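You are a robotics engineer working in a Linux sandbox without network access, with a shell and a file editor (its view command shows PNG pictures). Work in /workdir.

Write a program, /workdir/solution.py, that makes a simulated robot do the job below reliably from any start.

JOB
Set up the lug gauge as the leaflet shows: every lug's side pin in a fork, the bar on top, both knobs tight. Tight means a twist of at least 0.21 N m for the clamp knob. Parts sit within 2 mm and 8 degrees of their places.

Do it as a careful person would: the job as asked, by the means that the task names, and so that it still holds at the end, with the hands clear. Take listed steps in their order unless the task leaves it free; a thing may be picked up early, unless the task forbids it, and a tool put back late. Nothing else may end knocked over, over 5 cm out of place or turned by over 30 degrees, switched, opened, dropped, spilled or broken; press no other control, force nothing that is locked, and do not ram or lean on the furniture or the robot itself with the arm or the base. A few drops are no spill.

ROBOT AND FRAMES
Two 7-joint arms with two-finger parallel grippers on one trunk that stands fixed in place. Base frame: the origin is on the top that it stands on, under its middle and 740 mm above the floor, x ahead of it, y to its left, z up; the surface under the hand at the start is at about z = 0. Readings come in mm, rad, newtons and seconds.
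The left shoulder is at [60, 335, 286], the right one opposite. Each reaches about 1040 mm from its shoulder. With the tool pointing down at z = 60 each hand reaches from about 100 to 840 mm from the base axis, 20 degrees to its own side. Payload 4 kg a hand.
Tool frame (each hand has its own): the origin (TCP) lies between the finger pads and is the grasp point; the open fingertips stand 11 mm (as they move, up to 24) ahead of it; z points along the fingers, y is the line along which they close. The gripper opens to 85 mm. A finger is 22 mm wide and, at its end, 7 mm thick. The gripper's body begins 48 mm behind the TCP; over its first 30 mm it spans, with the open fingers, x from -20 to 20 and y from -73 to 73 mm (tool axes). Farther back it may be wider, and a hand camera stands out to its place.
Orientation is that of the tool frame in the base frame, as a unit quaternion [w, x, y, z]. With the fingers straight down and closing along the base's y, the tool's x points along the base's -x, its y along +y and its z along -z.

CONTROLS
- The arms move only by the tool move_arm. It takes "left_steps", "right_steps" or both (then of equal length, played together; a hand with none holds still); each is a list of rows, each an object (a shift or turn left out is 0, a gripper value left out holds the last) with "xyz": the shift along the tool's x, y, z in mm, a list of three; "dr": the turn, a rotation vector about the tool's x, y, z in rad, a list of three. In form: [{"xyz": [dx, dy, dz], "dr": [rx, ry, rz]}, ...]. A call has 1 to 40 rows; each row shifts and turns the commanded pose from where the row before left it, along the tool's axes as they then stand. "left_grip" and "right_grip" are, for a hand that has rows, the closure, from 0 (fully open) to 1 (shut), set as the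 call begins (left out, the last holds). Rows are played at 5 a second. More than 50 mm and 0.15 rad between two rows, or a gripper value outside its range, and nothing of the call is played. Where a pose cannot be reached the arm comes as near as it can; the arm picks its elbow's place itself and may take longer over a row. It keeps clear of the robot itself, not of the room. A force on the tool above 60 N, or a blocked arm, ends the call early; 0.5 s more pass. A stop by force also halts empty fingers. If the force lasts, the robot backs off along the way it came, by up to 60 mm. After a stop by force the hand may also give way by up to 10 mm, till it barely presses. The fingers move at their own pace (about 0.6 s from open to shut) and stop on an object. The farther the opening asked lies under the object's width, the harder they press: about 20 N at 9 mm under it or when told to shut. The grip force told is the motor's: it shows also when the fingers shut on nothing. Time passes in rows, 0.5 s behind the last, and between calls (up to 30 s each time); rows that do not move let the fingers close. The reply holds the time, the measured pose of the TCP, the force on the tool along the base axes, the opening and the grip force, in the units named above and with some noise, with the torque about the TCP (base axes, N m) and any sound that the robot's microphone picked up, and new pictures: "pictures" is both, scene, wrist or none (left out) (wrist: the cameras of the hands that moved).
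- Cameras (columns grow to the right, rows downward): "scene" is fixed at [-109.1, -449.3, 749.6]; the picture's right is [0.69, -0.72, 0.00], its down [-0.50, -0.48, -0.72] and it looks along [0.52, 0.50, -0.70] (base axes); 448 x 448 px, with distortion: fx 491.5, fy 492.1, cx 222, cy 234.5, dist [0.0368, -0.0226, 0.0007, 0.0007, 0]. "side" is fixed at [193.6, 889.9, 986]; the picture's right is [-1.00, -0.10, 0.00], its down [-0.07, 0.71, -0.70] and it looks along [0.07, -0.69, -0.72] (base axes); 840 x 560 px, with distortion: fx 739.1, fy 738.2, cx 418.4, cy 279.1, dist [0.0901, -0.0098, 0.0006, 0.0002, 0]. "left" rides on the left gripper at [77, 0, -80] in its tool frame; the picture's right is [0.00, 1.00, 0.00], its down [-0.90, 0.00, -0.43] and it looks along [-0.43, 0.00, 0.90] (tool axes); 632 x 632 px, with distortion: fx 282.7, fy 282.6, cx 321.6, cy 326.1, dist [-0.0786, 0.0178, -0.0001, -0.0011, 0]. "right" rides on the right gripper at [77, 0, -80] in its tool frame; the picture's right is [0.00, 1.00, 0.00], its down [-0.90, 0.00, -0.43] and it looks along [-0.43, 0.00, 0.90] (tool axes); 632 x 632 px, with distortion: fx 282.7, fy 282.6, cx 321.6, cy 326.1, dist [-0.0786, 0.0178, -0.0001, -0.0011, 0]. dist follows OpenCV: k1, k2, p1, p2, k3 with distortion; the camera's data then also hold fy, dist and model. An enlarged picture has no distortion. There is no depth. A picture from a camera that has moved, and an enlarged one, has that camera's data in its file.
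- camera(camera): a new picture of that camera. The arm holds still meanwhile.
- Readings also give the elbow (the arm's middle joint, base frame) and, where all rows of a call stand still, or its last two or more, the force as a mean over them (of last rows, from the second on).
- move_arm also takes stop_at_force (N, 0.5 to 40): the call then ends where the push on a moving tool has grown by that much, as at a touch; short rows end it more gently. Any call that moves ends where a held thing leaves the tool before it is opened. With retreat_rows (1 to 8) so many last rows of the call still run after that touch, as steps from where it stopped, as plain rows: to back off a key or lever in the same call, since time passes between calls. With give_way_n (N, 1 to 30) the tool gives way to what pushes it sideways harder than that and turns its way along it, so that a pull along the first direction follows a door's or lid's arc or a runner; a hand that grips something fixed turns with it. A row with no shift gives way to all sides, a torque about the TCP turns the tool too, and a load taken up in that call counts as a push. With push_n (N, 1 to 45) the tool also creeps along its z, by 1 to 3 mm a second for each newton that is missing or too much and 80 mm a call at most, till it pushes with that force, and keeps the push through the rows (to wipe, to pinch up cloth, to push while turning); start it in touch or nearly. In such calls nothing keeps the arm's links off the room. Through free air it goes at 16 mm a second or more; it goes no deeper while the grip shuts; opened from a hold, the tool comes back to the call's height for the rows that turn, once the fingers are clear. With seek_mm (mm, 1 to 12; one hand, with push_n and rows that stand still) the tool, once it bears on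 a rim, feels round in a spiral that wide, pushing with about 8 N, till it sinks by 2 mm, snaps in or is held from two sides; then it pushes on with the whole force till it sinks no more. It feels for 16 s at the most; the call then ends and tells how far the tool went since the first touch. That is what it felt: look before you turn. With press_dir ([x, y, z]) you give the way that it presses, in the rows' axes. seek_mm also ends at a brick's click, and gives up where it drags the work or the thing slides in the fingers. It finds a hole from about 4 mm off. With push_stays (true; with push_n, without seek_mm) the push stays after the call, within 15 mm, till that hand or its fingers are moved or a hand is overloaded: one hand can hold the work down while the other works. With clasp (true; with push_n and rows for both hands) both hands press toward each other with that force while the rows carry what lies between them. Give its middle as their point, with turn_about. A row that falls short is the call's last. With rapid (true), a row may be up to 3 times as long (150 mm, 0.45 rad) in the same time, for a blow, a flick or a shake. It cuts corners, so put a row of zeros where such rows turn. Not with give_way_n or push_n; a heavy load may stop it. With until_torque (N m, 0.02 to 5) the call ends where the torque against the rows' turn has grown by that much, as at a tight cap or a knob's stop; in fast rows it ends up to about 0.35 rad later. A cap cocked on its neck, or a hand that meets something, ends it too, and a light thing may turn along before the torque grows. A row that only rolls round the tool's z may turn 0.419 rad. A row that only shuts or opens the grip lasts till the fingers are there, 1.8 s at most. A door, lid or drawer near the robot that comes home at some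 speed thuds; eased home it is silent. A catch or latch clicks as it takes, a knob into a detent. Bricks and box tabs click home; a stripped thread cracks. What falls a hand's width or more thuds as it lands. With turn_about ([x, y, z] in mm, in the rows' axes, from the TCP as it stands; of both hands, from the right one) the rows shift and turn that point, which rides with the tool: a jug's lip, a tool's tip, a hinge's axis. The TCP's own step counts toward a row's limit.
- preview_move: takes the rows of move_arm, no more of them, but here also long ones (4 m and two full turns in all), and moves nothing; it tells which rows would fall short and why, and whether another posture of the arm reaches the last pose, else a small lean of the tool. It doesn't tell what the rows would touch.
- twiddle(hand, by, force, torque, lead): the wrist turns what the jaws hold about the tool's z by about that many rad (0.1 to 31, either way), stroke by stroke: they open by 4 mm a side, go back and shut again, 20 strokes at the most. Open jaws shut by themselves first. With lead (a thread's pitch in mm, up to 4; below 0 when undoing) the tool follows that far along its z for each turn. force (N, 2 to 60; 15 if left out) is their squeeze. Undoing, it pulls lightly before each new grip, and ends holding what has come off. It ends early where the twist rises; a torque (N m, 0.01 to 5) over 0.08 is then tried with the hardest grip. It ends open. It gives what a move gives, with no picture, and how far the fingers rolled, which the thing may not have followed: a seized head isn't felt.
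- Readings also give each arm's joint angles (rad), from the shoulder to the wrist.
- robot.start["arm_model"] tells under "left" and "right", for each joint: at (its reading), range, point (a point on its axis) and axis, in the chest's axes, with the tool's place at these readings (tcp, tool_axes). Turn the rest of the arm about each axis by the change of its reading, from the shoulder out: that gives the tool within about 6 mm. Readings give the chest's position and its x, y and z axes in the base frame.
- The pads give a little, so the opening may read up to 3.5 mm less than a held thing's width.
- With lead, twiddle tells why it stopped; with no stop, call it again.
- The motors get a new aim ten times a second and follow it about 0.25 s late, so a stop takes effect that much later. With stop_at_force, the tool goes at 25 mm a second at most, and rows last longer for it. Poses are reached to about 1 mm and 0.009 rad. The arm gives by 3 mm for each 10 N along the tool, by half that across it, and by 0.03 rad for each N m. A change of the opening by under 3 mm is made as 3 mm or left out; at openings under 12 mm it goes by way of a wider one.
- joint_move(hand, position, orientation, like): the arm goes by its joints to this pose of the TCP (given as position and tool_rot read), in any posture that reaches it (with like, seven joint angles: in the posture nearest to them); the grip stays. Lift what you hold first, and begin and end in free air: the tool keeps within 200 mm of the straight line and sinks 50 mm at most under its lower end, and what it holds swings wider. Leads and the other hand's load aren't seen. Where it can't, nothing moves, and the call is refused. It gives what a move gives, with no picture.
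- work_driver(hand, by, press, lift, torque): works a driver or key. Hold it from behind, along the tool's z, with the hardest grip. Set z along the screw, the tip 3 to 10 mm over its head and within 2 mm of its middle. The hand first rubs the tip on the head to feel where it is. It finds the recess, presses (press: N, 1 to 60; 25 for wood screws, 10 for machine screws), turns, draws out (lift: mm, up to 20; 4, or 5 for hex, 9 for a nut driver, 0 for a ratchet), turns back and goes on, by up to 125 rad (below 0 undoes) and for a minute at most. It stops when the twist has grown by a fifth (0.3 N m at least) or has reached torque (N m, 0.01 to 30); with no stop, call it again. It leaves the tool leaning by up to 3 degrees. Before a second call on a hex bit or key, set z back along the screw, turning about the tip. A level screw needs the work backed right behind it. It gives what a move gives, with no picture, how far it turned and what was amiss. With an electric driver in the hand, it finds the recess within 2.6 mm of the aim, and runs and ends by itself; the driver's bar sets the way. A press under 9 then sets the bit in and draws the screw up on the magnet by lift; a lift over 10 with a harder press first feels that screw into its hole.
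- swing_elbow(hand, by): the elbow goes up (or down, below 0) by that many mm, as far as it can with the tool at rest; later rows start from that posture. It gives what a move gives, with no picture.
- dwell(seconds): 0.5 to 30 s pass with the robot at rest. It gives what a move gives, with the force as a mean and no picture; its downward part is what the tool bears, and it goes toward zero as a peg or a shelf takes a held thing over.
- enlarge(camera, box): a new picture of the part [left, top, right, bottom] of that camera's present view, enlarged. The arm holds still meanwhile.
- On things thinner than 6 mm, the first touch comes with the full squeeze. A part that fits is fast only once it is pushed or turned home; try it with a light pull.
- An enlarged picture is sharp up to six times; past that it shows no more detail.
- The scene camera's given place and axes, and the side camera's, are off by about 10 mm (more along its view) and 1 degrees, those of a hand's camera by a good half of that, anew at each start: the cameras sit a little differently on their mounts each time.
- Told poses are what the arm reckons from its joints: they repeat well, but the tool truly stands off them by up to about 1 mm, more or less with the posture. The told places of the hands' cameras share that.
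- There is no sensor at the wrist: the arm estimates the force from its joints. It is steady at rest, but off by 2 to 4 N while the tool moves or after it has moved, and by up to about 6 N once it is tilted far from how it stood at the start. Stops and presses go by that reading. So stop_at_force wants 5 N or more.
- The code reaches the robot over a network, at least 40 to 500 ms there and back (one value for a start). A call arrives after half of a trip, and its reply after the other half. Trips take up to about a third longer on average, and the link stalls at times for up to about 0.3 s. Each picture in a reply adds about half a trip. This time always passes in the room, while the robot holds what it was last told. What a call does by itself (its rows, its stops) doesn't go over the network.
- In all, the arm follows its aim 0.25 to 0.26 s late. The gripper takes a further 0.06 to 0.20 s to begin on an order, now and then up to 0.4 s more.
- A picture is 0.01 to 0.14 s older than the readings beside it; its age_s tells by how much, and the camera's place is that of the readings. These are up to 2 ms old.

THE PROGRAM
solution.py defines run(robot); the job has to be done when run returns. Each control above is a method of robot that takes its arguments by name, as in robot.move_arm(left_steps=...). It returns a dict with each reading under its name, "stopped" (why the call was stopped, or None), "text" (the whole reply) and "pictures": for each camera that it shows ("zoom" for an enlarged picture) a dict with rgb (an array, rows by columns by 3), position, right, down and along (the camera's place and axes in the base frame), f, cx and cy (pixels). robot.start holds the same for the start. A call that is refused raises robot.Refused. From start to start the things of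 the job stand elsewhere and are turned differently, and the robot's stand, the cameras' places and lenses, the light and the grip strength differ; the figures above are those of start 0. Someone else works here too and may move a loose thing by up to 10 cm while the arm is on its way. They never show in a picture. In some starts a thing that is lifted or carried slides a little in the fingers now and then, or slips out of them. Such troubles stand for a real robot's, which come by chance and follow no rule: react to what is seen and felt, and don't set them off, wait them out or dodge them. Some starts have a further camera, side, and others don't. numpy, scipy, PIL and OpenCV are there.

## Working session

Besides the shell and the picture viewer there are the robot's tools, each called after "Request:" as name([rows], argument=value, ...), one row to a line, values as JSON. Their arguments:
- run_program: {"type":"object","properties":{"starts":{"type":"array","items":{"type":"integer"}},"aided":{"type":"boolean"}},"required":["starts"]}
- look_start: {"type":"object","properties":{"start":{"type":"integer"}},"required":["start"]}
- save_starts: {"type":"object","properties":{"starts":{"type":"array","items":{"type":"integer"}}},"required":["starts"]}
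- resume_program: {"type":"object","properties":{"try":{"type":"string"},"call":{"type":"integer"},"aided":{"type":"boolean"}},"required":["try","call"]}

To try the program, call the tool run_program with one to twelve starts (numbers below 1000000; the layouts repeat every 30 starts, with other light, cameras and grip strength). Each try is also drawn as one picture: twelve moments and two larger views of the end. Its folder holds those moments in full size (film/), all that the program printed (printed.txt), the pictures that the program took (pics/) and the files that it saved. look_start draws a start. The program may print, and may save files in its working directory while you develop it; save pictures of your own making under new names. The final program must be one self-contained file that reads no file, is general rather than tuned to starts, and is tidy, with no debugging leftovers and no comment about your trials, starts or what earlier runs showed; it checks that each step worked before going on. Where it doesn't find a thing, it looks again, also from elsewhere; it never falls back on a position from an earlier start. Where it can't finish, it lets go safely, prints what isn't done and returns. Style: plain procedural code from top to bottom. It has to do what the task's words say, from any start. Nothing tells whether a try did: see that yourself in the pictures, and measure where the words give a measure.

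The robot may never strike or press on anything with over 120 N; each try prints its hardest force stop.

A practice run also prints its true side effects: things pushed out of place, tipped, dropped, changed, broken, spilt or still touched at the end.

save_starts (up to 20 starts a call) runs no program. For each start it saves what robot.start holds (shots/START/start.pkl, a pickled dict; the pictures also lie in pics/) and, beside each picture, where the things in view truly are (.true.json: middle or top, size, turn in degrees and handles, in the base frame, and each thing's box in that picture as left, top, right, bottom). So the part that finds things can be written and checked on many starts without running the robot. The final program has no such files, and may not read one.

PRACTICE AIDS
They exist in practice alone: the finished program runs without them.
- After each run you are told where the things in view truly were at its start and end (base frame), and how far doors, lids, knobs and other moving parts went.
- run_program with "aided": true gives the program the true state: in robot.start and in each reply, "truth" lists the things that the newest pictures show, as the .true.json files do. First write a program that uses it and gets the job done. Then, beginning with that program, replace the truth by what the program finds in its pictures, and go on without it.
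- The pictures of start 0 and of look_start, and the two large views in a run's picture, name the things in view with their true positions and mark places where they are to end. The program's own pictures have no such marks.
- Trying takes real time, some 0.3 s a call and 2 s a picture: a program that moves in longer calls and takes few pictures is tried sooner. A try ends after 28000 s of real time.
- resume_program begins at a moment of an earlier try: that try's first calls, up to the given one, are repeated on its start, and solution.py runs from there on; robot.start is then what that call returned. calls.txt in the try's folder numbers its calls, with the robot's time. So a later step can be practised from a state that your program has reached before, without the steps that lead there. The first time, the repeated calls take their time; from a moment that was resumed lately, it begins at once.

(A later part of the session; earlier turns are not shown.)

Request:
run_program(starts=[0,1,2,3,4,5,6,7,8,9,10,11], aided=true)

```text
start 0: the program ran to its end; ended at 86 s after 70 calls; force stops 0; side effects: none; picture: runs/009_start0/film.png
truly, at the start (base frame, mm): gauge base middle [335.0, -20.0, 42.0], turned -90.0 degrees; plated lug middle [247.0, 92.0, 18.0], turned -46.0 degrees; plated lug middle [257.0, 142.0, 18.0], turned 98.0 degrees; plated lug middle [390.0, 203.0, 22.0], turned 88.0 degrees; nest block middle [139.0, 101.0, 16.0], turned 140.0 degrees; plated lug middle [372.0, -206.0, 22.0], turned 137.0 degrees; plated lug middle [322.0, -225.0, 22.0], turned 160.0 degrees; plated lug middle [262.0, -225.0, 22.0], turned -174.0 degrees; nest block middle [213.0, -143.0, 20.0], turned -23.0 degrees; gauge bar middle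 [422.0, -20.0, 23.0], turned -90.0 degrees; clamp knob middle [279.0, 326.0, 8.0], turned 0.0 degrees; clamp knob middle [429.0, -274.0, 18.0], turned -16.0 degrees; gauge leaflet middle [569.0, -20.0, 133.0], turned -90.0 degrees; gauge kit board middle [310.0, -20.0, 9.0], turned -90.0 degrees; yellow cloth middle [319.0, -552.0, 18.0], its own corners [[252.0, -486.0, 1.0], [216.0, -571.0, 21.0], [419.0, -581.0, 3.0], [354.0, -450.0, 1.0]], 34% lying open
truly, at the end (base frame, mm): gauge base middle [335.0, -20.0, 42.0], turned -90.0 degrees; plated lug middle [247.0, 92.0, 18.0], turned -46.0 degrees; plated lug middle [257.0, 142.0, 18.0], turned 98.0 degrees; plated lug middle [390.0, 203.0, 22.0], turned 88.0 degrees; nest block middle [139.0, 101.0, 16.0], turned 140.0 degrees; plated lug middle [372.0, -206.0, 22.0], turned 137.0 degrees; plated lug middle [322.0, -225.0, 22.0], turned 160.0 degrees; plated lug middle [262.0, -225.0, 22.0], turned -174.0 degrees; nest block middle [213.0, -143.0, 20.0], turned -23.0 degrees; gauge bar middle [422.0, -20.0, 23.0], turned -90.0 degrees; clamp knob middle [279.0, 326.0, 8.0], turned 0.0 degrees; clamp knob middle [429.0, -274.0, 18.0], turned -16.0 degrees; gauge kit board middle [310.0, -20.0, 9.0], turned -90.0 degrees; gauge leaflet middle [569.0, -20.0, 133.0], turned -90.0 degrees; white tray middle [555.0, 530.0, 15.0], turned -90.0 degrees
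swing left [0.134, 0.271, -0.398, 1.491, 0.103, 1.401, 2.601] [170.1, 320.9, 691.9] 3.9 None
swing right [0.068, 0.307, -0.141, 1.559, 0.045, 1.278, 2.925] [186.9, -326.9, 687.1] 6.9 None
swing left [0.703, 0.372, -0.082, 1.765, 0.03, 1.004, -0.798] [180.0, 236.2, 678.1] 20.4 None
swing right [1.084, 0.339, 0.525, 1.861, -0.202, 0.995, -0.48] [131.8, -207.0, 681.9] 52.9 None
swing right [0.36, 0.393, 0.504, 2.1, -0.291, 0.712, 0.499] [215.0, -278.0, 673.0] 57.9 None
swing right [0.524, 0.22, 0.445, 2.354, -0.168, 0.592, 0.449] [144.8, -288.0, 696.0] 63.0 None
swing right [0.52, 0.316, 0.417, 2.208, -0.204, 0.653, 0.431] [179.0, -268.9, 684.9] 67.8 None
swing right [1.255, 0.349, 0.466, 2.04, -0.208, 0.799, -0.668] [111.1, -193.1, 679.8] 73.0 None
swing right [0.853, 0.445, 0.175, 1.843, -0.103, 0.86, -0.628] [183.9, -196.0, 665.1] 77.7 None

start 1: the program ran to its end; ended at 72 s after 64 calls; force stops 0; side effects: none; picture: runs/009_start1/film.png
truly, at the start (base frame, mm): gauge base middle [361.0, 8.0, 42.0], turned -85.0 degrees; plated lug middle [402.0, 187.0, 22.0], turned -113.0 degrees; plated lug middle [448.0, 200.0, 18.0], turned 65.0 degrees; plated lug middle [332.0, 191.0, 22.0], turned -164.0 degrees; nest block middle [224.0, 111.0, 20.0], turned 88.0 degrees; plated lug middle [471.0, -176.0, 18.0], turned -86.0 degrees; plated lug middle [366.0, -197.0, 22.0], turned 165.0 degrees; plated lug middle [306.0, -203.0, 22.0], turned -169.0 degrees; nest block middle [253.0, -125.0, 20.0], turned -16.0 degrees; gauge bar middle [447.0, 16.0, 23.0], turned -85.0 degrees; clamp knob middle [288.0, 274.0, 18.0], turned -108.0 degrees; clamp knob middle [428.0, -330.0, 9.0], turned 54.0 degrees; gauge leaflet middle [620.0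, 48.0, 133.0], turned -90.0 degrees; gauge kit board middle [336.0, 5.0, 9.0], turned -85.0 degrees
truly, at the end (base frame, mm): gauge base middle [361.0, 8.0, 42.0], turned -85.0 degrees; plated lug middle [402.0, 187.0, 22.0], turned -113.0 degrees; plated lug middle [448.0, 200.0, 18.0], turned 65.0 degrees; plated lug middle [332.0, 191.0, 22.0], turned -164.0 degrees; nest block middle [224.0, 111.0, 20.0], turned 88.0 degrees; plated lug middle [471.0, -176.0, 18.0], turned -86.0 degrees; plated lug middle [366.0, -197.0, 22.0], turned 165.0 degrees; plated lug middle [306.0, -203.0, 22.0], turned -169.0 degrees; nest block middle [253.0, -125.0, 20.0], turned -16.0 degrees; gauge bar middle [447.0, 16.0, 23.0], turned -85.0 degrees; clamp knob middle [288.0, 274.0, 18.0], turned -108.0 degrees; clamp knob middle [428.0, -330.0, 9.0], turned 54.0 degrees; gauge kit board middle [336.0, 5.0, 9.0], turned -85.0 degrees; gauge leaflet middle [620.0, 48.0, 133.0], turned -90.0 degrees; white tray middle [605.0, 530.0, 15.0], turned -90.0 degrees
swing left [0.204, 0.225, -0.199, 1.716, 0.047, 1.204, 2.728] [152.0, 317.0, 695.9] 4.1 None
swing right [0.061, 0.278, -0.485, 1.527, 0.129, 1.367, 2.587] [172.0, -328.9, 691.0] 5.4 None
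swing left [1.028, 0.202, -0.148, 2.365, 0.052, 0.576, -0.278] [108.0, 261.0, 697.9] 29.5 None

start 2: the program ran to its end; ended at 68 s after 64 calls; force stops 0; side effects: none; picture: runs/009_start2/film.png
truly, at the start (base frame, mm): gauge base middle [385.0, 130.0, 42.0], turned -90.0 degrees; plated lug middle [474.0, 323.0, 18.0], turned 90.0 degrees; plated lug middle [425.0, 318.0, 22.0], turned 105.0 degrees; plated lug middle [312.0, 335.0, 22.0], turned 174.0 degrees; nest block middle [279.0, 238.0, 20.0], turned 88.0 degrees; plated lug middle [319.0, -15.0, 18.0], turned -146.0 degrees; plated lug middle [372.0, -75.0, 22.0], turned 160.0 degrees; plated lug middle [292.0, -78.0, 22.0], turned 103.0 degrees; nest block middle [231.0, -22.0, 20.0], turned -93.0 degrees; gauge bar middle [472.0, 130.0, 23.0], turned -90.0 degrees; clamp knob middle [439.0, 446.0, 18.0], turned 89.0 degrees; clamp knob middle [367.0, -224.0, 8.0], turned -96.0 degrees; gauge leaflet middle [614.0, 33.0, 133.0], turned -90.0 degrees; gauge kit board middle [360.0, 130.0, 9.0], turned -90.0 degrees; white tray middle [605.0, 680.0, 15.0], turned -90.0 degrees
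truly, at the end (base frame, mm): gauge base middle [385.0, 130.0, 42.0], turned -90.0 degrees; plated lug middle [474.0, 323.0, 18.0], turned 90.0 degrees; plated lug middle [425.0, 318.0, 22.0], turned 105.0 degrees; plated lug middle [312.0, 335.0, 22.0], turned 174.0 degrees; nest block middle [279.0, 238.0, 20.0], turned 88.0 degrees; plated lug middle [319.0, -15.0, 18.0], turned -146.0 degrees; plated lug middle [372.0, -75.0, 22.0], turned 160.0 degrees; plated lug middle [292.0, -78.0, 22.0], turned 103.0 degrees; nest block middle [231.0, -22.0, 20.0], turned -93.0 degrees; gauge bar middle [472.0, 130.0, 23.0], turned -90.0 degrees; clamp knob middle [439.0, 446.0, 18.0], turned 89.0 degrees; clamp knob middle [367.0, -224.0, 8.0], turned -96.0 degrees; gauge kit board middle [360.0, 130.0, 9.0], turned -90.0 degrees; gauge leaflet middle [614.0, 33.0, 133.0], turned -90.0 degrees; white tray middle [605.0, 680.0, 15.0], turned -90.0 degrees
swing left [0.251, 0.272, 0.702, 1.662, -0.183, 1.274, -2.656] [175.0, 307.0, 690.0] 3.8 None
swing right [0.384, 0.401, -0.288, 1.333, 0.112, 1.422, 2.475] [213.0, -273.9, 674.2] 5.2 None
swing right [1.138, 0.552, 0.342, 1.485, -0.192, 1.14, -0.764] [158.8, -130.1, 643.0] 43.6 None

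start 3: the program ran to its end; ended at 83 s after 65 calls; force stops 0; side effects: none; picture: runs/009_start3/film.png
truly, at the start (base frame, mm): gauge base middle [383.0, -3.0, 42.0], turned -92.0 degrees; plated lug middle [443.0, 171.0, 22.0], turned -23.0 degrees; plated lug middle [315.0, 162.0, 18.0], turned -175.0 degrees; plated lug middle [389.0, 198.0, 22.0], turned 174.0 degrees; nest block middle [278.0, 75.0, 20.0], turned -92.0 degrees; plated lug middle [428.0, -209.0, 22.0], turned -168.0 degrees; plated lug middle [363.0, -207.0, 22.0], turned 158.0 degrees; plated lug middle [308.0, -178.0, 22.0], turned 0.0 degrees; nest block middle [273.0, -74.0, 20.0], turned -92.0 degrees; gauge bar middle [470.0, -6.0, 23.0], turned -92.0 degrees; clamp knob middle [347.0, 345.0, 8.0], turned -104.0 degrees; clamp knob middle [307.0, -270.0, 18.0], turned -83.0 degrees; gauge leaflet middle [620.0, -20.0, 133.0], turned -90.0 degrees; gauge kit board middle [358.0, -2.0, 9.0], turned -92.0 degrees
truly, at the end (base frame, mm): gauge base middle [383.0, -3.0, 42.0], turned -92.0 degrees; plated lug middle [443.0, 171.0, 22.0], turned -23.0 degrees; plated lug middle [315.0, 162.0, 18.0], turned -175.0 degrees; plated lug middle [389.0, 198.0, 22.0], turned 174.0 degrees; nest block middle [278.0, 75.0, 20.0], turned -92.0 degrees; plated lug middle [428.0, -209.0, 22.0], turned -168.0 degrees; plated lug middle [363.0, -207.0, 22.0], turned 158.0 degrees; plated lug middle [308.0, -178.0, 22.0], turned 0.0 degrees; nest block middle [273.0, -74.0, 20.0], turned -92.0 degrees; gauge bar middle [470.0, -6.0, 23.0], turned -92.0 degrees; clamp knob middle [347.0, 345.0, 8.0], turned -104.0 degrees; clamp knob middle [307.0, -270.0, 18.0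], turned -83.0 degrees; gauge kit board middle [358.0, -2.0, 9.0], turned -92.0 degrees; gauge leaflet middle [620.0, -20.0, 133.0], turned -90.0 degrees; white tray middle [605.0, 530.0, 15.0], turned -90.0 degrees
swing left [0.028, 0.241, -0.471, 1.539, 0.112, 1.389, 2.632] [157.0, 332.8, 695.1] 3.9 None
swing right [0.129, 0.283, -0.431, 1.463, 0.119, 1.421, 2.581] [174.9, -321.1, 690.9] 5.5 None
swing left [0.503, 0.365, -0.307, 1.799, 0.126, 0.993, -0.864] [192.8, 264.1, 679.9] 19.5 None
swing left [0.904, 0.318, -0.18, 2.192, 0.094, 0.642, -0.278] [144.9, 230.9, 686.0] 25.9 None

start 4: the program ran to its end; ended at 101 s after 65 calls; force stops 0; side effects: none; picture: runs/009_start4/film.png
truly, at the start (base frame, mm): gauge base middle [320.0, -10.0, 42.0], turned -92.0 degrees; plated lug middle [363.0, 167.0, 22.0], turned 17.0 degrees; plated lug middle [251.0, 146.0, 18.0], turned 166.0 degrees; plated lug middle [254.0, 197.0, 22.0], turned 172.0 degrees; nest block middle [163.0, 163.0, 20.0], turned -168.0 degrees; plated lug middle [379.0, -216.0, 22.0], turned -31.0 degrees; plated lug middle [289.0, -231.0, 22.0], turned 171.0 degrees; plated lug middle [240.0, -213.0, 22.0], turned -176.0 degrees; nest block middle [199.0, -82.0, 20.0], turned 132.0 degrees; gauge bar middle [407.0, -13.0, 23.0], turned -92.0 degrees; clamp knob middle [387.0, 294.0, 18.0], turned 111.0 degrees; clamp knob middle [305.0, -323.0, 18.0], turned -87.0 degrees; gauge leaflet middle [570.0, -20.0, 133.0], turned -90.0 degrees; gauge kit board middle [295.0, -10.0, 9.0], turned -92.0 degrees
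truly, at the end (base frame, mm): gauge base middle [320.0, -10.0, 42.0], turned -92.0 degrees; plated lug middle [363.0, 167.0, 22.0], turned 17.0 degrees; plated lug middle [251.0, 146.0, 18.0], turned 166.0 degrees; plated lug middle [254.0, 197.0, 22.0], turned 172.0 degrees; nest block middle [163.0, 163.0, 20.0], turned -168.0 degrees; plated lug middle [379.0, -216.0, 22.0], turned -31.0 degrees; plated lug middle [289.0, -231.0, 22.0], turned 171.0 degrees; plated lug middle [240.0, -213.0, 22.0], turned -176.0 degrees; nest block middle [199.0, -82.0, 20.0], turned 132.0 degrees; gauge bar middle [407.0, -13.0, 23.0], turned -92.0 degrees; clamp knob middle [387.0, 294.0, 18.0], turned 111.0 degrees; clamp knob middle [305.0, -323.0, 18.0], turned -87.0 degrees; gauge kit board middle [295.0, -10.0, 9.0], turned -92.0 degrees; gauge leaflet middle [570.0, -20.0, 133.0], turned -90.0 degrees; white tray middle [555.0, 530.0, 15.0], turned -90.0 degrees
swing left [-0.033, 0.197, -0.489, 1.515, 0.093, 1.452, 2.684] [139.0, 339.0, 699.2] 4.8 None
swing right [-0.073, 0.208, -0.532, 1.578, 0.106, 1.384, 2.672] [143.1, -342.0, 697.9] 6.7 None
swing left [0.426, 0.398, -0.436, 1.773, 0.188, 1.016, -0.932] [209.0, 269.1, 675.1] 22.4 None
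swing left [1.288, 0.735, -0.124, 1.389, 0.098, 1.023, -0.176] [144.1, 61.0, 598.0] 30.9 None

start 5: the program ran to its end; ended at 81 s after 65 calls; force stops 0; side effects: none; picture: runs/009_start5/film.png
truly, at the start (base frame, mm): gauge base middle [384.0, 49.0, 42.0], turned -90.0 degrees; plated lug middle [294.0, 223.0, 22.0], turned 172.0 degrees; plated lug middle [488.0, 231.0, 18.0], turned 71.0 degrees; plated lug middle [311.0, 93.0, 18.0], turned -90.0 degrees; nest block middle [249.0, 145.0, 20.0], turned 78.0 degrees; plated lug middle [428.0, -168.0, 22.0], turned -25.0 degrees; plated lug middle [482.0, -149.0, 18.0], turned -92.0 degrees; plated lug middle [309.0, -156.0, 22.0], turned -174.0 degrees; nest block middle [247.0, -77.0, 20.0], turned 176.0 degrees; gauge bar middle [471.0, 48.0, 23.0], turned -90.0 degrees; clamp knob middle [286.0, 348.0, 18.0], turned -49.0 degrees; clamp knob middle [399.0, -337.0, 8.0], turned -19.0 degrees; gauge leaflet middle [627.0, -3.0, 133.0], turned -90.0 degrees; gauge kit board middle [359.0, 49.0, 9.0], turned -90.0 degrees; yellow cloth middle [369.0, -502.0, 18.0], its own corners [[302.0, -436.0, 1.0], [266.0, -521.0, 21.0], [469.0, -531.0, 3.0], [404.0, -400.0, 1.0]], 34% lying open
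truly, at the end (base frame, mm): gauge base middle [384.0, 49.0, 42.0], turned -90.0 degrees; plated lug middle [294.0, 223.0, 22.0], turned 172.0 degrees; plated lug middle [488.0, 231.0, 18.0], turned 71.0 degrees; plated lug middle [311.0, 93.0, 18.0], turned -90.0 degrees; nest block middle [249.0, 145.0, 20.0], turned 78.0 degrees; plated lug middle [428.0, -168.0, 22.0], turned -25.0 degrees; plated lug middle [482.0, -149.0, 18.0], turned -92.0 degrees; plated lug middle [309.0, -156.0, 22.0], turned -174.0 degrees; nest block middle [247.0, -77.0, 20.0], turned 176.0 degrees; gauge bar middle [471.0, 48.0, 23.0], turned -90.0 degrees; clamp knob middle [286.0, 348.0, 18.0], turned -49.0 degrees; clamp knob middle [399.0, -337.0, 8.0], turned -19.0 degrees; gauge kit board middle [359.0, 49.0, 9.0], turned -90.0 degrees; gauge leaflet middle [627.0, -3.0, 133.0], turned -90.0 degrees; white tray middle [605.0, 580.0, 15.0], turned -90.0 degrees
swing left [0.136, 0.068, -0.445, 1.648, 0.03, 1.431, 2.557] [87.1, 332.0, 706.1] 3.5 None
swing right [0.035, 0.34, -0.545, 1.646, 0.185, 1.206, 2.52] [197.1, -330.9, 684.2] 4.9 None
swing left [0.396, 0.297, -0.302, 1.897, 0.113, 0.963, -0.75] [173.8, 287.9, 688.9] 18.8 None
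swing left [0.878, 0.33, -0.077, 2.162, 0.042, 0.656, -0.216] [151.1, 228.9, 684.0] 31.9 None

start 6: the program ran to its end; ended at 78 s after 66 calls; force stops 0; side effects: none; picture: runs/009_start6/film.png
truly, at the start (base frame, mm): gauge base middle [335.0, 30.0, 42.0], turned -90.0 degrees; plated lug middle [412.0, 249.0, 22.0], turned -161.0 degrees; plated lug middle [322.0, 235.0, 22.0], turned -160.0 degrees; plated lug middle [260.0, 134.0, 18.0], turned 134.0 degrees; nest block middle [154.0, 214.0, 18.0], turned 162.0 degrees; plated lug middle [258.0, -81.0, 18.0], turned 15.0 degrees; plated lug middle [418.0, -162.0, 18.0], turned -95.0 degrees; plated lug middle [247.0, -147.0, 22.0], turned 150.0 degrees; nest block middle [203.0, 8.0, 20.0], turned -146.0 degrees; gauge bar middle [422.0, 30.0, 23.0], turned -90.0 degrees; clamp knob middle [437.0, 296.0, 18.0], turned -55.0 degrees; clamp knob middle [352.0, -326.0, 8.0], turned 51.0 degrees; gauge leaflet middle [570.0, 30.0, 133.0], turned -90.0 degrees; gauge kit board middle [310.0, 30.0, 9.0], turned -90.0 degrees
truly, at the end (base frame, mm): gauge base middle [335.0, 30.0, 42.0], turned -90.0 degrees; plated lug middle [412.0, 249.0, 22.0], turned -161.0 degrees; plated lug middle [322.0, 235.0, 22.0], turned -160.0 degrees; plated lug middle [260.0, 134.0, 18.0], turned 134.0 degrees; nest block middle [154.0, 214.0, 18.0], turned 162.0 degrees; plated lug middle [258.0, -81.0, 18.0], turned 15.0 degrees; plated lug middle [418.0, -162.0, 18.0], turned -95.0 degrees; plated lug middle [247.0, -147.0, 22.0], turned 150.0 degrees; nest block middle [203.0, 8.0, 20.0], turned -146.0 degrees; gauge bar middle [422.0, 30.0, 23.0], turned -90.0 degrees; clamp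 knob middle [437.0, 296.0, 18.0], turned -55.0 degrees; clamp knob middle [352.0, -326.0, 8.0], turned 51.0 degrees; gauge kit board middle [310.0, 30.0, 9.0], turned -90.0 degrees; gauge leaflet middle [570.0, 30.0, 133.0], turned -90.0 degrees; white tray middle [555.0, 580.0, 15.0], turned -90.0 degrees
swing left [-0.106, 0.26, -0.59, 1.709, 0.152, 1.218, 2.621] [163.9, 348.1, 692.9] 3.4 None
swing right [0.063, 0.241, -0.449, 1.482, 0.105, 1.442, 2.628] [158.0, -329.8, 694.9] 4.9 None
swing left [0.354, 0.337, -0.412, 1.857, 0.155, 0.983, -0.834] [189.8, 288.0, 684.0] 17.9 None
swing left [0.939, 0.386, -0.504, 2.133, 0.293, 0.688, -0.48] [156.9, 208.1, 677.1] 23.9 None
swing left [0.635, 0.239, -0.429, 2.339, 0.176, 0.593, -0.412] [142.0, 276.9, 694.9] 36.1 None
right [ 90. 198. 125.] err [-8.5  8.4 -0.3] [0.003 0.003 0.017] None [1.386, 0.681, -0.182, 1.51, 0.136, 0.962, -0.222] [113.9, -72.1, 614.0] 73.1

start 7: the program ran to its end; ended at 95 s after 63 calls; force stops 0; side effects: none; picture: runs/009_start7/film.png
truly, at the start (base frame, mm): gauge base middle [335.0, 130.0, 42.0], turned -90.0 degrees; plated lug middle [403.0, 331.0, 22.0], turned -45.0 degrees; plated lug middle [322.0, 335.0, 22.0], turned -160.0 degrees; plated lug middle [259.0, 295.0, 18.0], turned 178.0 degrees; nest block middle [208.0, 223.0, 20.0], turned -148.0 degrees; plated lug middle [419.0, -60.0, 18.0], turned 91.0 degrees; plated lug middle [354.0, -77.0, 22.0], turned -165.0 degrees; plated lug middle [255.0, 4.0, 18.0], turned -139.0 degrees; nest block middle [183.0, -6.0, 20.0], turned 102.0 degrees; gauge bar middle [422.0, 130.0, 23.0], turned -90.0 degrees; clamp knob middle [259.0, 363.0, 18.0], turned 126.0 degrees; clamp knob middle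 [323.0, -240.0, 8.0], turned 95.0 degrees; gauge leaflet middle [572.0, 96.0, 133.0], turned -90.0 degrees; gauge kit board middle [310.0, 130.0, 9.0], turned -90.0 degrees; white tray middle [555.0, 680.0, 15.0], turned -90.0 degrees
truly, at the end (base frame, mm): gauge base middle [335.0, 130.0, 42.0], turned -90.0 degrees; plated lug middle [403.0, 331.0, 22.0], turned -45.0 degrees; plated lug middle [322.0, 335.0, 22.0], turned -160.0 degrees; plated lug middle [259.0, 295.0, 18.0], turned 178.0 degrees; nest block middle [208.0, 223.0, 20.0], turned -148.0 degrees; plated lug middle [419.0, -60.0, 18.0], turned 91.0 degrees; plated lug middle [354.0, -77.0, 22.0], turned -165.0 degrees; plated lug middle [255.0, 4.0, 18.0], turned -139.0 degrees; nest block middle [183.0, -6.0, 20.0], turned 102.0 degrees; gauge bar middle [422.0, 130.0, 23.0], turned -90.0 degrees; clamp knob middle [259.0, 363.0, 18.0], turned 126.0 degrees; clamp knob middle [323.0, -240.0, 8.0], turned 95.0 degrees; gauge kit board middle [310.0, 130.0, 9.0], turned -90.0 degrees; gauge leaflet middle [572.0, 96.0, 133.0], turned -90.0 degrees; white tray middle [555.0, 680.0, 15.0], turned -90.0 degrees
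swing left [0.206, 0.356, 0.67, 1.497, -0.223, 1.365, -2.663] [209.0, 306.0, 678.9] 5.1 None
swing right [1.019, 0.548, 0.159, 1.478, -0.089, 1.124, -0.852] [180.0, -145.1, 645.0] 59.4 None

start 8: the program ran to its end; ended at 78 s after 64 calls; force stops 0; side effects: none; picture: runs/009_start8/film.png
truly, at the start (base frame, mm): gauge base middle [325.0, 14.0, 42.0], turned -92.0 degrees; plated lug middle [412.0, 232.0, 21.0], turned 123.0 degrees; plated lug middle [337.0, 199.0, 22.0], turned 118.0 degrees; plated lug middle [274.0, 205.0, 22.0], turned 90.0 degrees; nest block middle [167.0, 245.0, 20.0], turned -151.0 degrees; plated lug middle [367.0, -193.0, 22.0], turned -168.0 degrees; plated lug middle [321.0, -163.0, 22.0], turned -25.0 degrees; plated lug middle [243.0, -188.0, 22.0], turned -176.0 degrees; nest block middle [187.0, -96.0, 20.0], turned -75.0 degrees; gauge bar middle [411.0, 10.0, 23.0], turned -92.0 degrees; clamp knob middle [373.0, 352.0, 9.0], turned 174.0 degrees; clamp knob middle [308.0, -299.0, 18.0], turned 80.0 degrees; gauge leaflet middle [577.0, 45.0, 133.0], turned -90.0 degrees; gauge kit board middle [300.0, 15.0, 9.0], turned -92.0 degrees
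truly, at the end (base frame, mm): gauge base middle [325.0, 14.0, 42.0], turned -92.0 degrees; plated lug middle [412.0, 232.0, 21.0], turned 123.0 degrees; plated lug middle [337.0, 199.0, 22.0], turned 118.0 degrees; plated lug middle [274.0, 205.0, 22.0], turned 90.0 degrees; nest block middle [167.0, 245.0, 20.0], turned -151.0 degrees; plated lug middle [367.0, -193.0, 22.0], turned -168.0 degrees; plated lug middle [321.0, -163.0, 22.0], turned -25.0 degrees; plated lug middle [243.0, -188.0, 22.0], turned -176.0 degrees; nest block middle [187.0, -96.0, 20.0], turned -75.0 degrees; gauge bar middle [411.0, 10.0, 23.0], turned -92.0 degrees; clamp knob middle [373.0, 352.0, 9.0], turned 174.0 degrees; clamp knob middle [308.0, -299.0, 18.0], turned 80.0 degrees; gauge kit board middle [300.0, 15.0, 9.0], turned -92.0 degrees; gauge leaflet middle [577.0, 45.0, 133.0], turned -90.0 degrees; white tray middle [555.0, 580.0, 15.0], turned -90.0 degrees
swing left [-0.25, 0.154, -0.644, 1.578, 0.094, 1.442, 2.74] [117.0, 351.1, 702.0] 5.2 None
swing right [-0.037, 0.307, -0.616, 1.576, 0.182, 1.314, 2.538] [182.9, -341.0, 688.1] 6.5 None
swing left [0.644, 0.326, -0.075, 1.84, 0.028, 0.977, -0.73] [171.1, 254.1, 685.1] 20.2 None
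right [103. 229. 125.] err [-34.2  19.2   1.8] [-0.001 -0.006  0.03 ] None [1.333, 0.705, -0.218, 1.477, 0.169, 0.984, -0.239] [128.9, -67.1, 607.3] 73.6

start 9: the program ran to its end; ended at 74 s after 63 calls; force stops 0; side effects: none; picture: runs/009_start9/film.png
truly, at the start (base frame, mm): gauge base middle [385.0, 180.0, 42.0], turned -90.0 degrees; plated lug middle [490.0, 384.0, 18.0], turned -54.0 degrees; plated lug middle [346.0, 358.0, 22.0], turned 111.0 degrees; plated lug middle [318.0, 226.0, 18.0], turned 11.0 degrees; nest block middle [252.0, 280.0, 20.0], turned 86.0 degrees; plated lug middle [313.0, 47.0, 18.0], turned 166.0 degrees; plated lug middle [488.0, -25.0, 18.0], turned -2.0 degrees; plated lug middle [320.0, -22.0, 22.0], turned 18.0 degrees; nest block middle [254.0, 131.0, 20.0], turned -155.0 degrees; gauge bar middle [472.0, 180.0, 23.0], turned -90.0 degrees; clamp knob middle [309.0, 500.0, 18.0], turned -23.0 degrees; clamp knob middle [300.0, -160.0, 9.0], turned -72.0 degrees; gauge kit board middle [360.0, 180.0, 9.0], turned -90.0 degrees; gauge leaflet middle [620.0, 180.0, 133.0], turned -90.0 degrees; yellow cloth middle [369.0, -352.0, 18.0], its own corners [[302.0, -286.0, 1.0], [266.0, -371.0, 21.0], [470.0, -381.0, 3.0], [404.0, -250.0, 1.0]], 34% lying open
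truly, at the end (base frame, mm): gauge base middle [385.0, 180.0, 42.0], turned -90.0 degrees; plated lug middle [490.0, 384.0, 18.0], turned -54.0 degrees; plated lug middle [346.0, 358.0, 22.0], turned 111.0 degrees; plated lug middle [318.0, 226.0, 18.0], turned 11.0 degrees; nest block middle [252.0, 280.0, 20.0], turned 86.0 degrees; plated lug middle [313.0, 47.0, 18.0], turned 166.0 degrees; plated lug middle [488.0, -25.0, 18.0], turned -2.0 degrees; plated lug middle [320.0, -22.0, 22.0], turned 18.0 degrees; nest block middle [254.0, 131.0, 20.0], turned -155.0 degrees; gauge bar middle [472.0, 180.0, 23.0], turned -90.0 degrees; clamp knob middle [309.0, 500.0, 18.0], turned -23.0 degrees; clamp knob middle [300.0, -160.0, 9.0], turned -72.0 degrees; gauge kit board middle [360.0, 180.0, 9.0], turned -90.0 degrees; gauge leaflet middle [620.0, 180.0, 133.0], turned -90.0 degrees; white tray middle [605.0, 730.0, 15.0], turned -90.0 degrees
swing left [0.188, 0.138, 0.613, 1.74, -0.082, 1.288, -2.698] [121.0, 325.1, 702.0] 3.4 None
right [360. 120. 200.] err [-3.9  0.4  3.9] [-0.006  0.002 -0.006] None [1.297, 0.668, 0.557, 1.346, -0.349, 1.229, -0.714] [137.0, -78.0, 614.0] 52.3
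swing right [1.232, 0.651, 0.436, 1.342, -0.272, 1.21, -0.773] [151.1, -90.2, 618.9] 53.4 None

start 10: the program ran to its end; ended at 106 s after 70 calls; force stops 0; side effects: none; picture: runs/009_start10/film.png
truly, at the start (base frame, mm): gauge base middle [387.0, -6.0, 42.0], turned -90.0 degrees; plated lug middle [465.0, 168.0, 21.0], turned 112.0 degrees; plated lug middle [405.0, 194.0, 22.0], turned 121.0 degrees; plated lug middle [313.0, 198.0, 22.0], turned 174.0 degrees; nest block middle [253.0, 84.0, 20.0], turned -157.0 degrees; plated lug middle [463.0, -220.0, 22.0], turned -46.0 degrees; plated lug middle [375.0, -211.0, 22.0], turned 160.0 degrees; plated lug middle [315.0, -211.0, 22.0], turned -174.0 degrees; nest block middle [269.0, -119.0, 20.0], turned -133.0 degrees; gauge bar middle [474.0, -5.0, 23.0], turned -90.0 degrees; clamp knob middle [399.0, 322.0, 18.0], turned 70.0 degrees; clamp knob middle [368.0, -326.0, 18.0], turned 91.0 degrees; gauge leaflet middle [629.0, -35.0, 133.0], turned -90.0 degrees; gauge kit board middle [362.0, -6.0, 9.0], turned -90.0 degrees; yellow cloth middle [369.0, -552.0, 18.0], its own corners [[302.0, -486.0, 1.0], [266.0, -571.0, 21.0], [469.0, -581.0, 3.0], [404.0, -450.0, 1.0]], 34% lying open
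truly, at the end (base frame, mm): gauge base middle [387.0, -6.0, 42.0], turned -90.0 degrees; plated lug middle [465.0, 168.0, 21.0], turned 112.0 degrees; plated lug middle [405.0, 194.0, 22.0], turned 121.0 degrees; plated lug middle [313.0, 198.0, 22.0], turned 174.0 degrees; nest block middle [253.0, 84.0, 20.0], turned -157.0 degrees; plated lug middle [463.0, -220.0, 22.0], turned -46.0 degrees; plated lug middle [375.0, -211.0, 22.0], turned 160.0 degrees; plated lug middle [315.0, -211.0, 22.0], turned -174.0 degrees; nest block middle [269.0, -119.0, 20.0], turned -133.0 degrees; gauge bar middle [474.0, -5.0, 23.0], turned -90.0 degrees; clamp knob middle [399.0, 322.0, 18.0], turned 70.0 degrees; clamp knob middle [368.0, -326.0, 18.0], turned 91.0 degrees; gauge kit board middle [362.0, -6.0, 9.0], turned -90.0 degrees; gauge leaflet middle [629.0, -35.0, 133.0], turned -90.0 degrees; white tray middle [605.0, 530.0, 15.0], turned -90.0 degrees
swing left [0.379, 0.244, -0.056, 1.567, 0.014, 1.33, 2.707] [155.8, 298.1, 693.9] 5.8 None
swing right [0.073, 0.401, -0.265, 1.524, 0.108, 1.229, 2.789] [223.0, -324.0, 674.1] 8.5 None
swing left [0.75, 0.298, -0.431, 2.253, 0.211, 0.625, -0.422] [153.0, 252.0, 688.9] 29.7 None
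swing right [1.047, 0.346, 0.443, 1.831, -0.178, 1.004, -0.532] [137.9, -207.1, 681.0] 59.9 None
swing right [0.25, 0.279, 0.543, 2.281, -0.236, 0.635, 0.501] [176.9, -307.2, 688.9] 66.6 None
swing right [0.421, 0.466, 0.422, 1.955, -0.264, 0.775, 0.429] [237.1, -257.3, 660.0] 73.3 None
swing right [0.501, 0.319, 0.422, 2.201, -0.215, 0.658, 0.447] [180.8, -271.1, 684.0] 80.0 None
swing right [0.579, 0.222, 0.45, 2.354, -0.173, 0.593, 0.459] [142.9, -283.1, 696.1] 86.5 None
swing right [0.902, 0.419, 0.126, 1.888, -0.073, 0.841, -0.74] [171.1, -199.0, 670.0] 99.5 None

start 11: the program ran to its end; ended at 73 s after 65 calls; force stops 0; side effects: none; picture: runs/009_start11/film.png
truly, at the start (base frame, mm): gauge base middle [385.0, -20.0, 42.0], turned -90.0 degrees; plated lug middle [436.0, 185.0, 22.0], turned 166.0 degrees; plated lug middle [299.0, 130.0, 18.0], turned -83.0 degrees; plated lug middle [350.0, 170.0, 23.0], turned 27.0 degrees; nest block middle [248.0, 28.0, 20.0], turned 57.0 degrees; plated lug middle [490.0, -202.0, 18.0], turned 35.0 degrees; plated lug middle [379.0, -213.0, 22.0], turned 44.0 degrees; plated lug middle [294.0, -83.0, 18.0], turned 119.0 degrees; nest block middle [271.0, -153.0, 20.0], turned 177.0 degrees; gauge bar middle [472.0, -20.0, 23.0], turned -90.0 degrees; clamp knob middle [486.0, 204.0, 18.0], turned 145.0 degrees; clamp knob middle [446.0, -324.0, 18.0], turned -80.0 degrees; gauge leaflet middle [625.0, -37.0, 133.0], turned -92.0 degrees; gauge kit board middle [360.0, -20.0, 9.0], turned -90.0 degrees; yellow cloth middle [369.0, -552.0, 18.0], its own corners [[302.0, -486.0, 1.0], [266.0, -571.0, 21.0], [470.0, -581.0, 3.0], [404.0, -450.0, 1.0]], 34% lying open
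truly, at the end (base frame, mm): gauge base middle [385.0, -20.0, 42.0], turned -90.0 degrees; plated lug middle [436.0, 185.0, 22.0], turned 166.0 degrees; plated lug middle [299.0, 130.0, 18.0], turned -83.0 degrees; plated lug middle [350.0, 170.0, 23.0], turned 27.0 degrees; nest block middle [248.0, 28.0, 20.0], turned 57.0 degrees; plated lug middle [490.0, -202.0, 18.0], turned 35.0 degrees; plated lug middle [379.0, -213.0, 22.0], turned 44.0 degrees; plated lug middle [294.0, -83.0, 18.0], turned 119.0 degrees; nest block middle [271.0, -153.0, 20.0], turned 177.0 degrees; gauge bar middle [472.0, -20.0, 23.0], turned -90.0 degrees; clamp knob middle [486.0, 204.0, 18.0], turned 145.0 degrees; clamp knob middle [446.0, -324.0, 18.0], turned -80.0 degrees; gauge kit board middle [360.0, -20.0, 9.0], turned -90.0 degrees; gauge leaflet middle [625.0, -37.0, 133.0], turned -92.0 degrees; white tray middle [605.0, 530.0, 15.0], turned -90.0 degrees
swing right [-0.017, 0.363, -0.154, 1.501, 0.058, 1.281, 2.995] [208.0, -338.0, 680.0] 5.0 None
swing left [0.911, 0.37, -0.353, 2.128, 0.199, 0.677, -0.377] [156.1, 214.6, 679.2] 21.8 None
swing right [1.066, 0.333, 0.487, 1.864, -0.182, 0.99, -0.503] [132.7, -209.9, 682.1] 43.4 None
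swing right [-0.014, 0.393, 0.178, 2.049, -0.099, 0.707, 0.283] [221.9, -338.0, 674.0] 48.7 None
```

```bash
cd /workdir; ls runs; tail -n 30 runs/009_start{2,7,8}/printed.txt | cut -c1-160
```

```text
002_start1
004_start0
005_start0
006_start3
007_start3
008_start0
008_start21
009_start0
009_start1
009_start10
009_start11
009_start2
009_start3
009_start4
009_start5
009_start6
009_start7
009_start8
009_start9
==> runs/009_start2/printed.txt <==
swing left [0.251, 0.272, 0.702, 1.662, -0.183, 1.274, -2.656] [175.0, 307.0, 690.0] 3.8 None
swing right [0.384, 0.401, -0.288, 1.333, 0.112, 1.422, 2.475] [213.0, -273.9, 674.2] 5.2 None
swing right [1.138, 0.552, 0.342, 1.485, -0.192, 1.14, -0.764] [158.8, -130.1, 643.0] 43.6 None

==> runs/009_start7/printed.txt <==
swing left [0.206, 0.356, 0.67, 1.497, -0.223, 1.365, -2.663] [209.0, 306.0, 678.9] 5.1 None
swing right [1.019, 0.548, 0.159, 1.478, -0.089, 1.124, -0.852] [180.0, -145.1, 645.0] 59.4 None

==> runs/009_start8/printed.txt <==
swing left [-0.25, 0.154, -0.644, 1.578, 0.094, 1.442, 2.74] [117.0, 351.1, 702.0] 5.2 None
swing right [-0.037, 0.307, -0.616, 1.576, 0.182, 1.314, 2.538] [182.9, -341.0, 688.1] 6.5 None
swing left [0.644, 0.326, -0.075, 1.84, 0.028, 0.977, -0.73] [171.1, 254.1, 685.1] 20.2 None
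right [103. 229. 125.] err [-34.2  19.2   1.8] [-0.001 -0.006  0.03 ] None [1.333, 0.705, -0.218, 1.477, 0.169, 0.984, -0.239] [128.9, -67.1, 607.3] 73.6
```

```bash
cd /workdir && (echo "def print(*a): open('log.txt','a').write(' '.join(map(str,a))+'\n')"; cat vis.py col2.py) > solution.py
```

```text
(no output)
```

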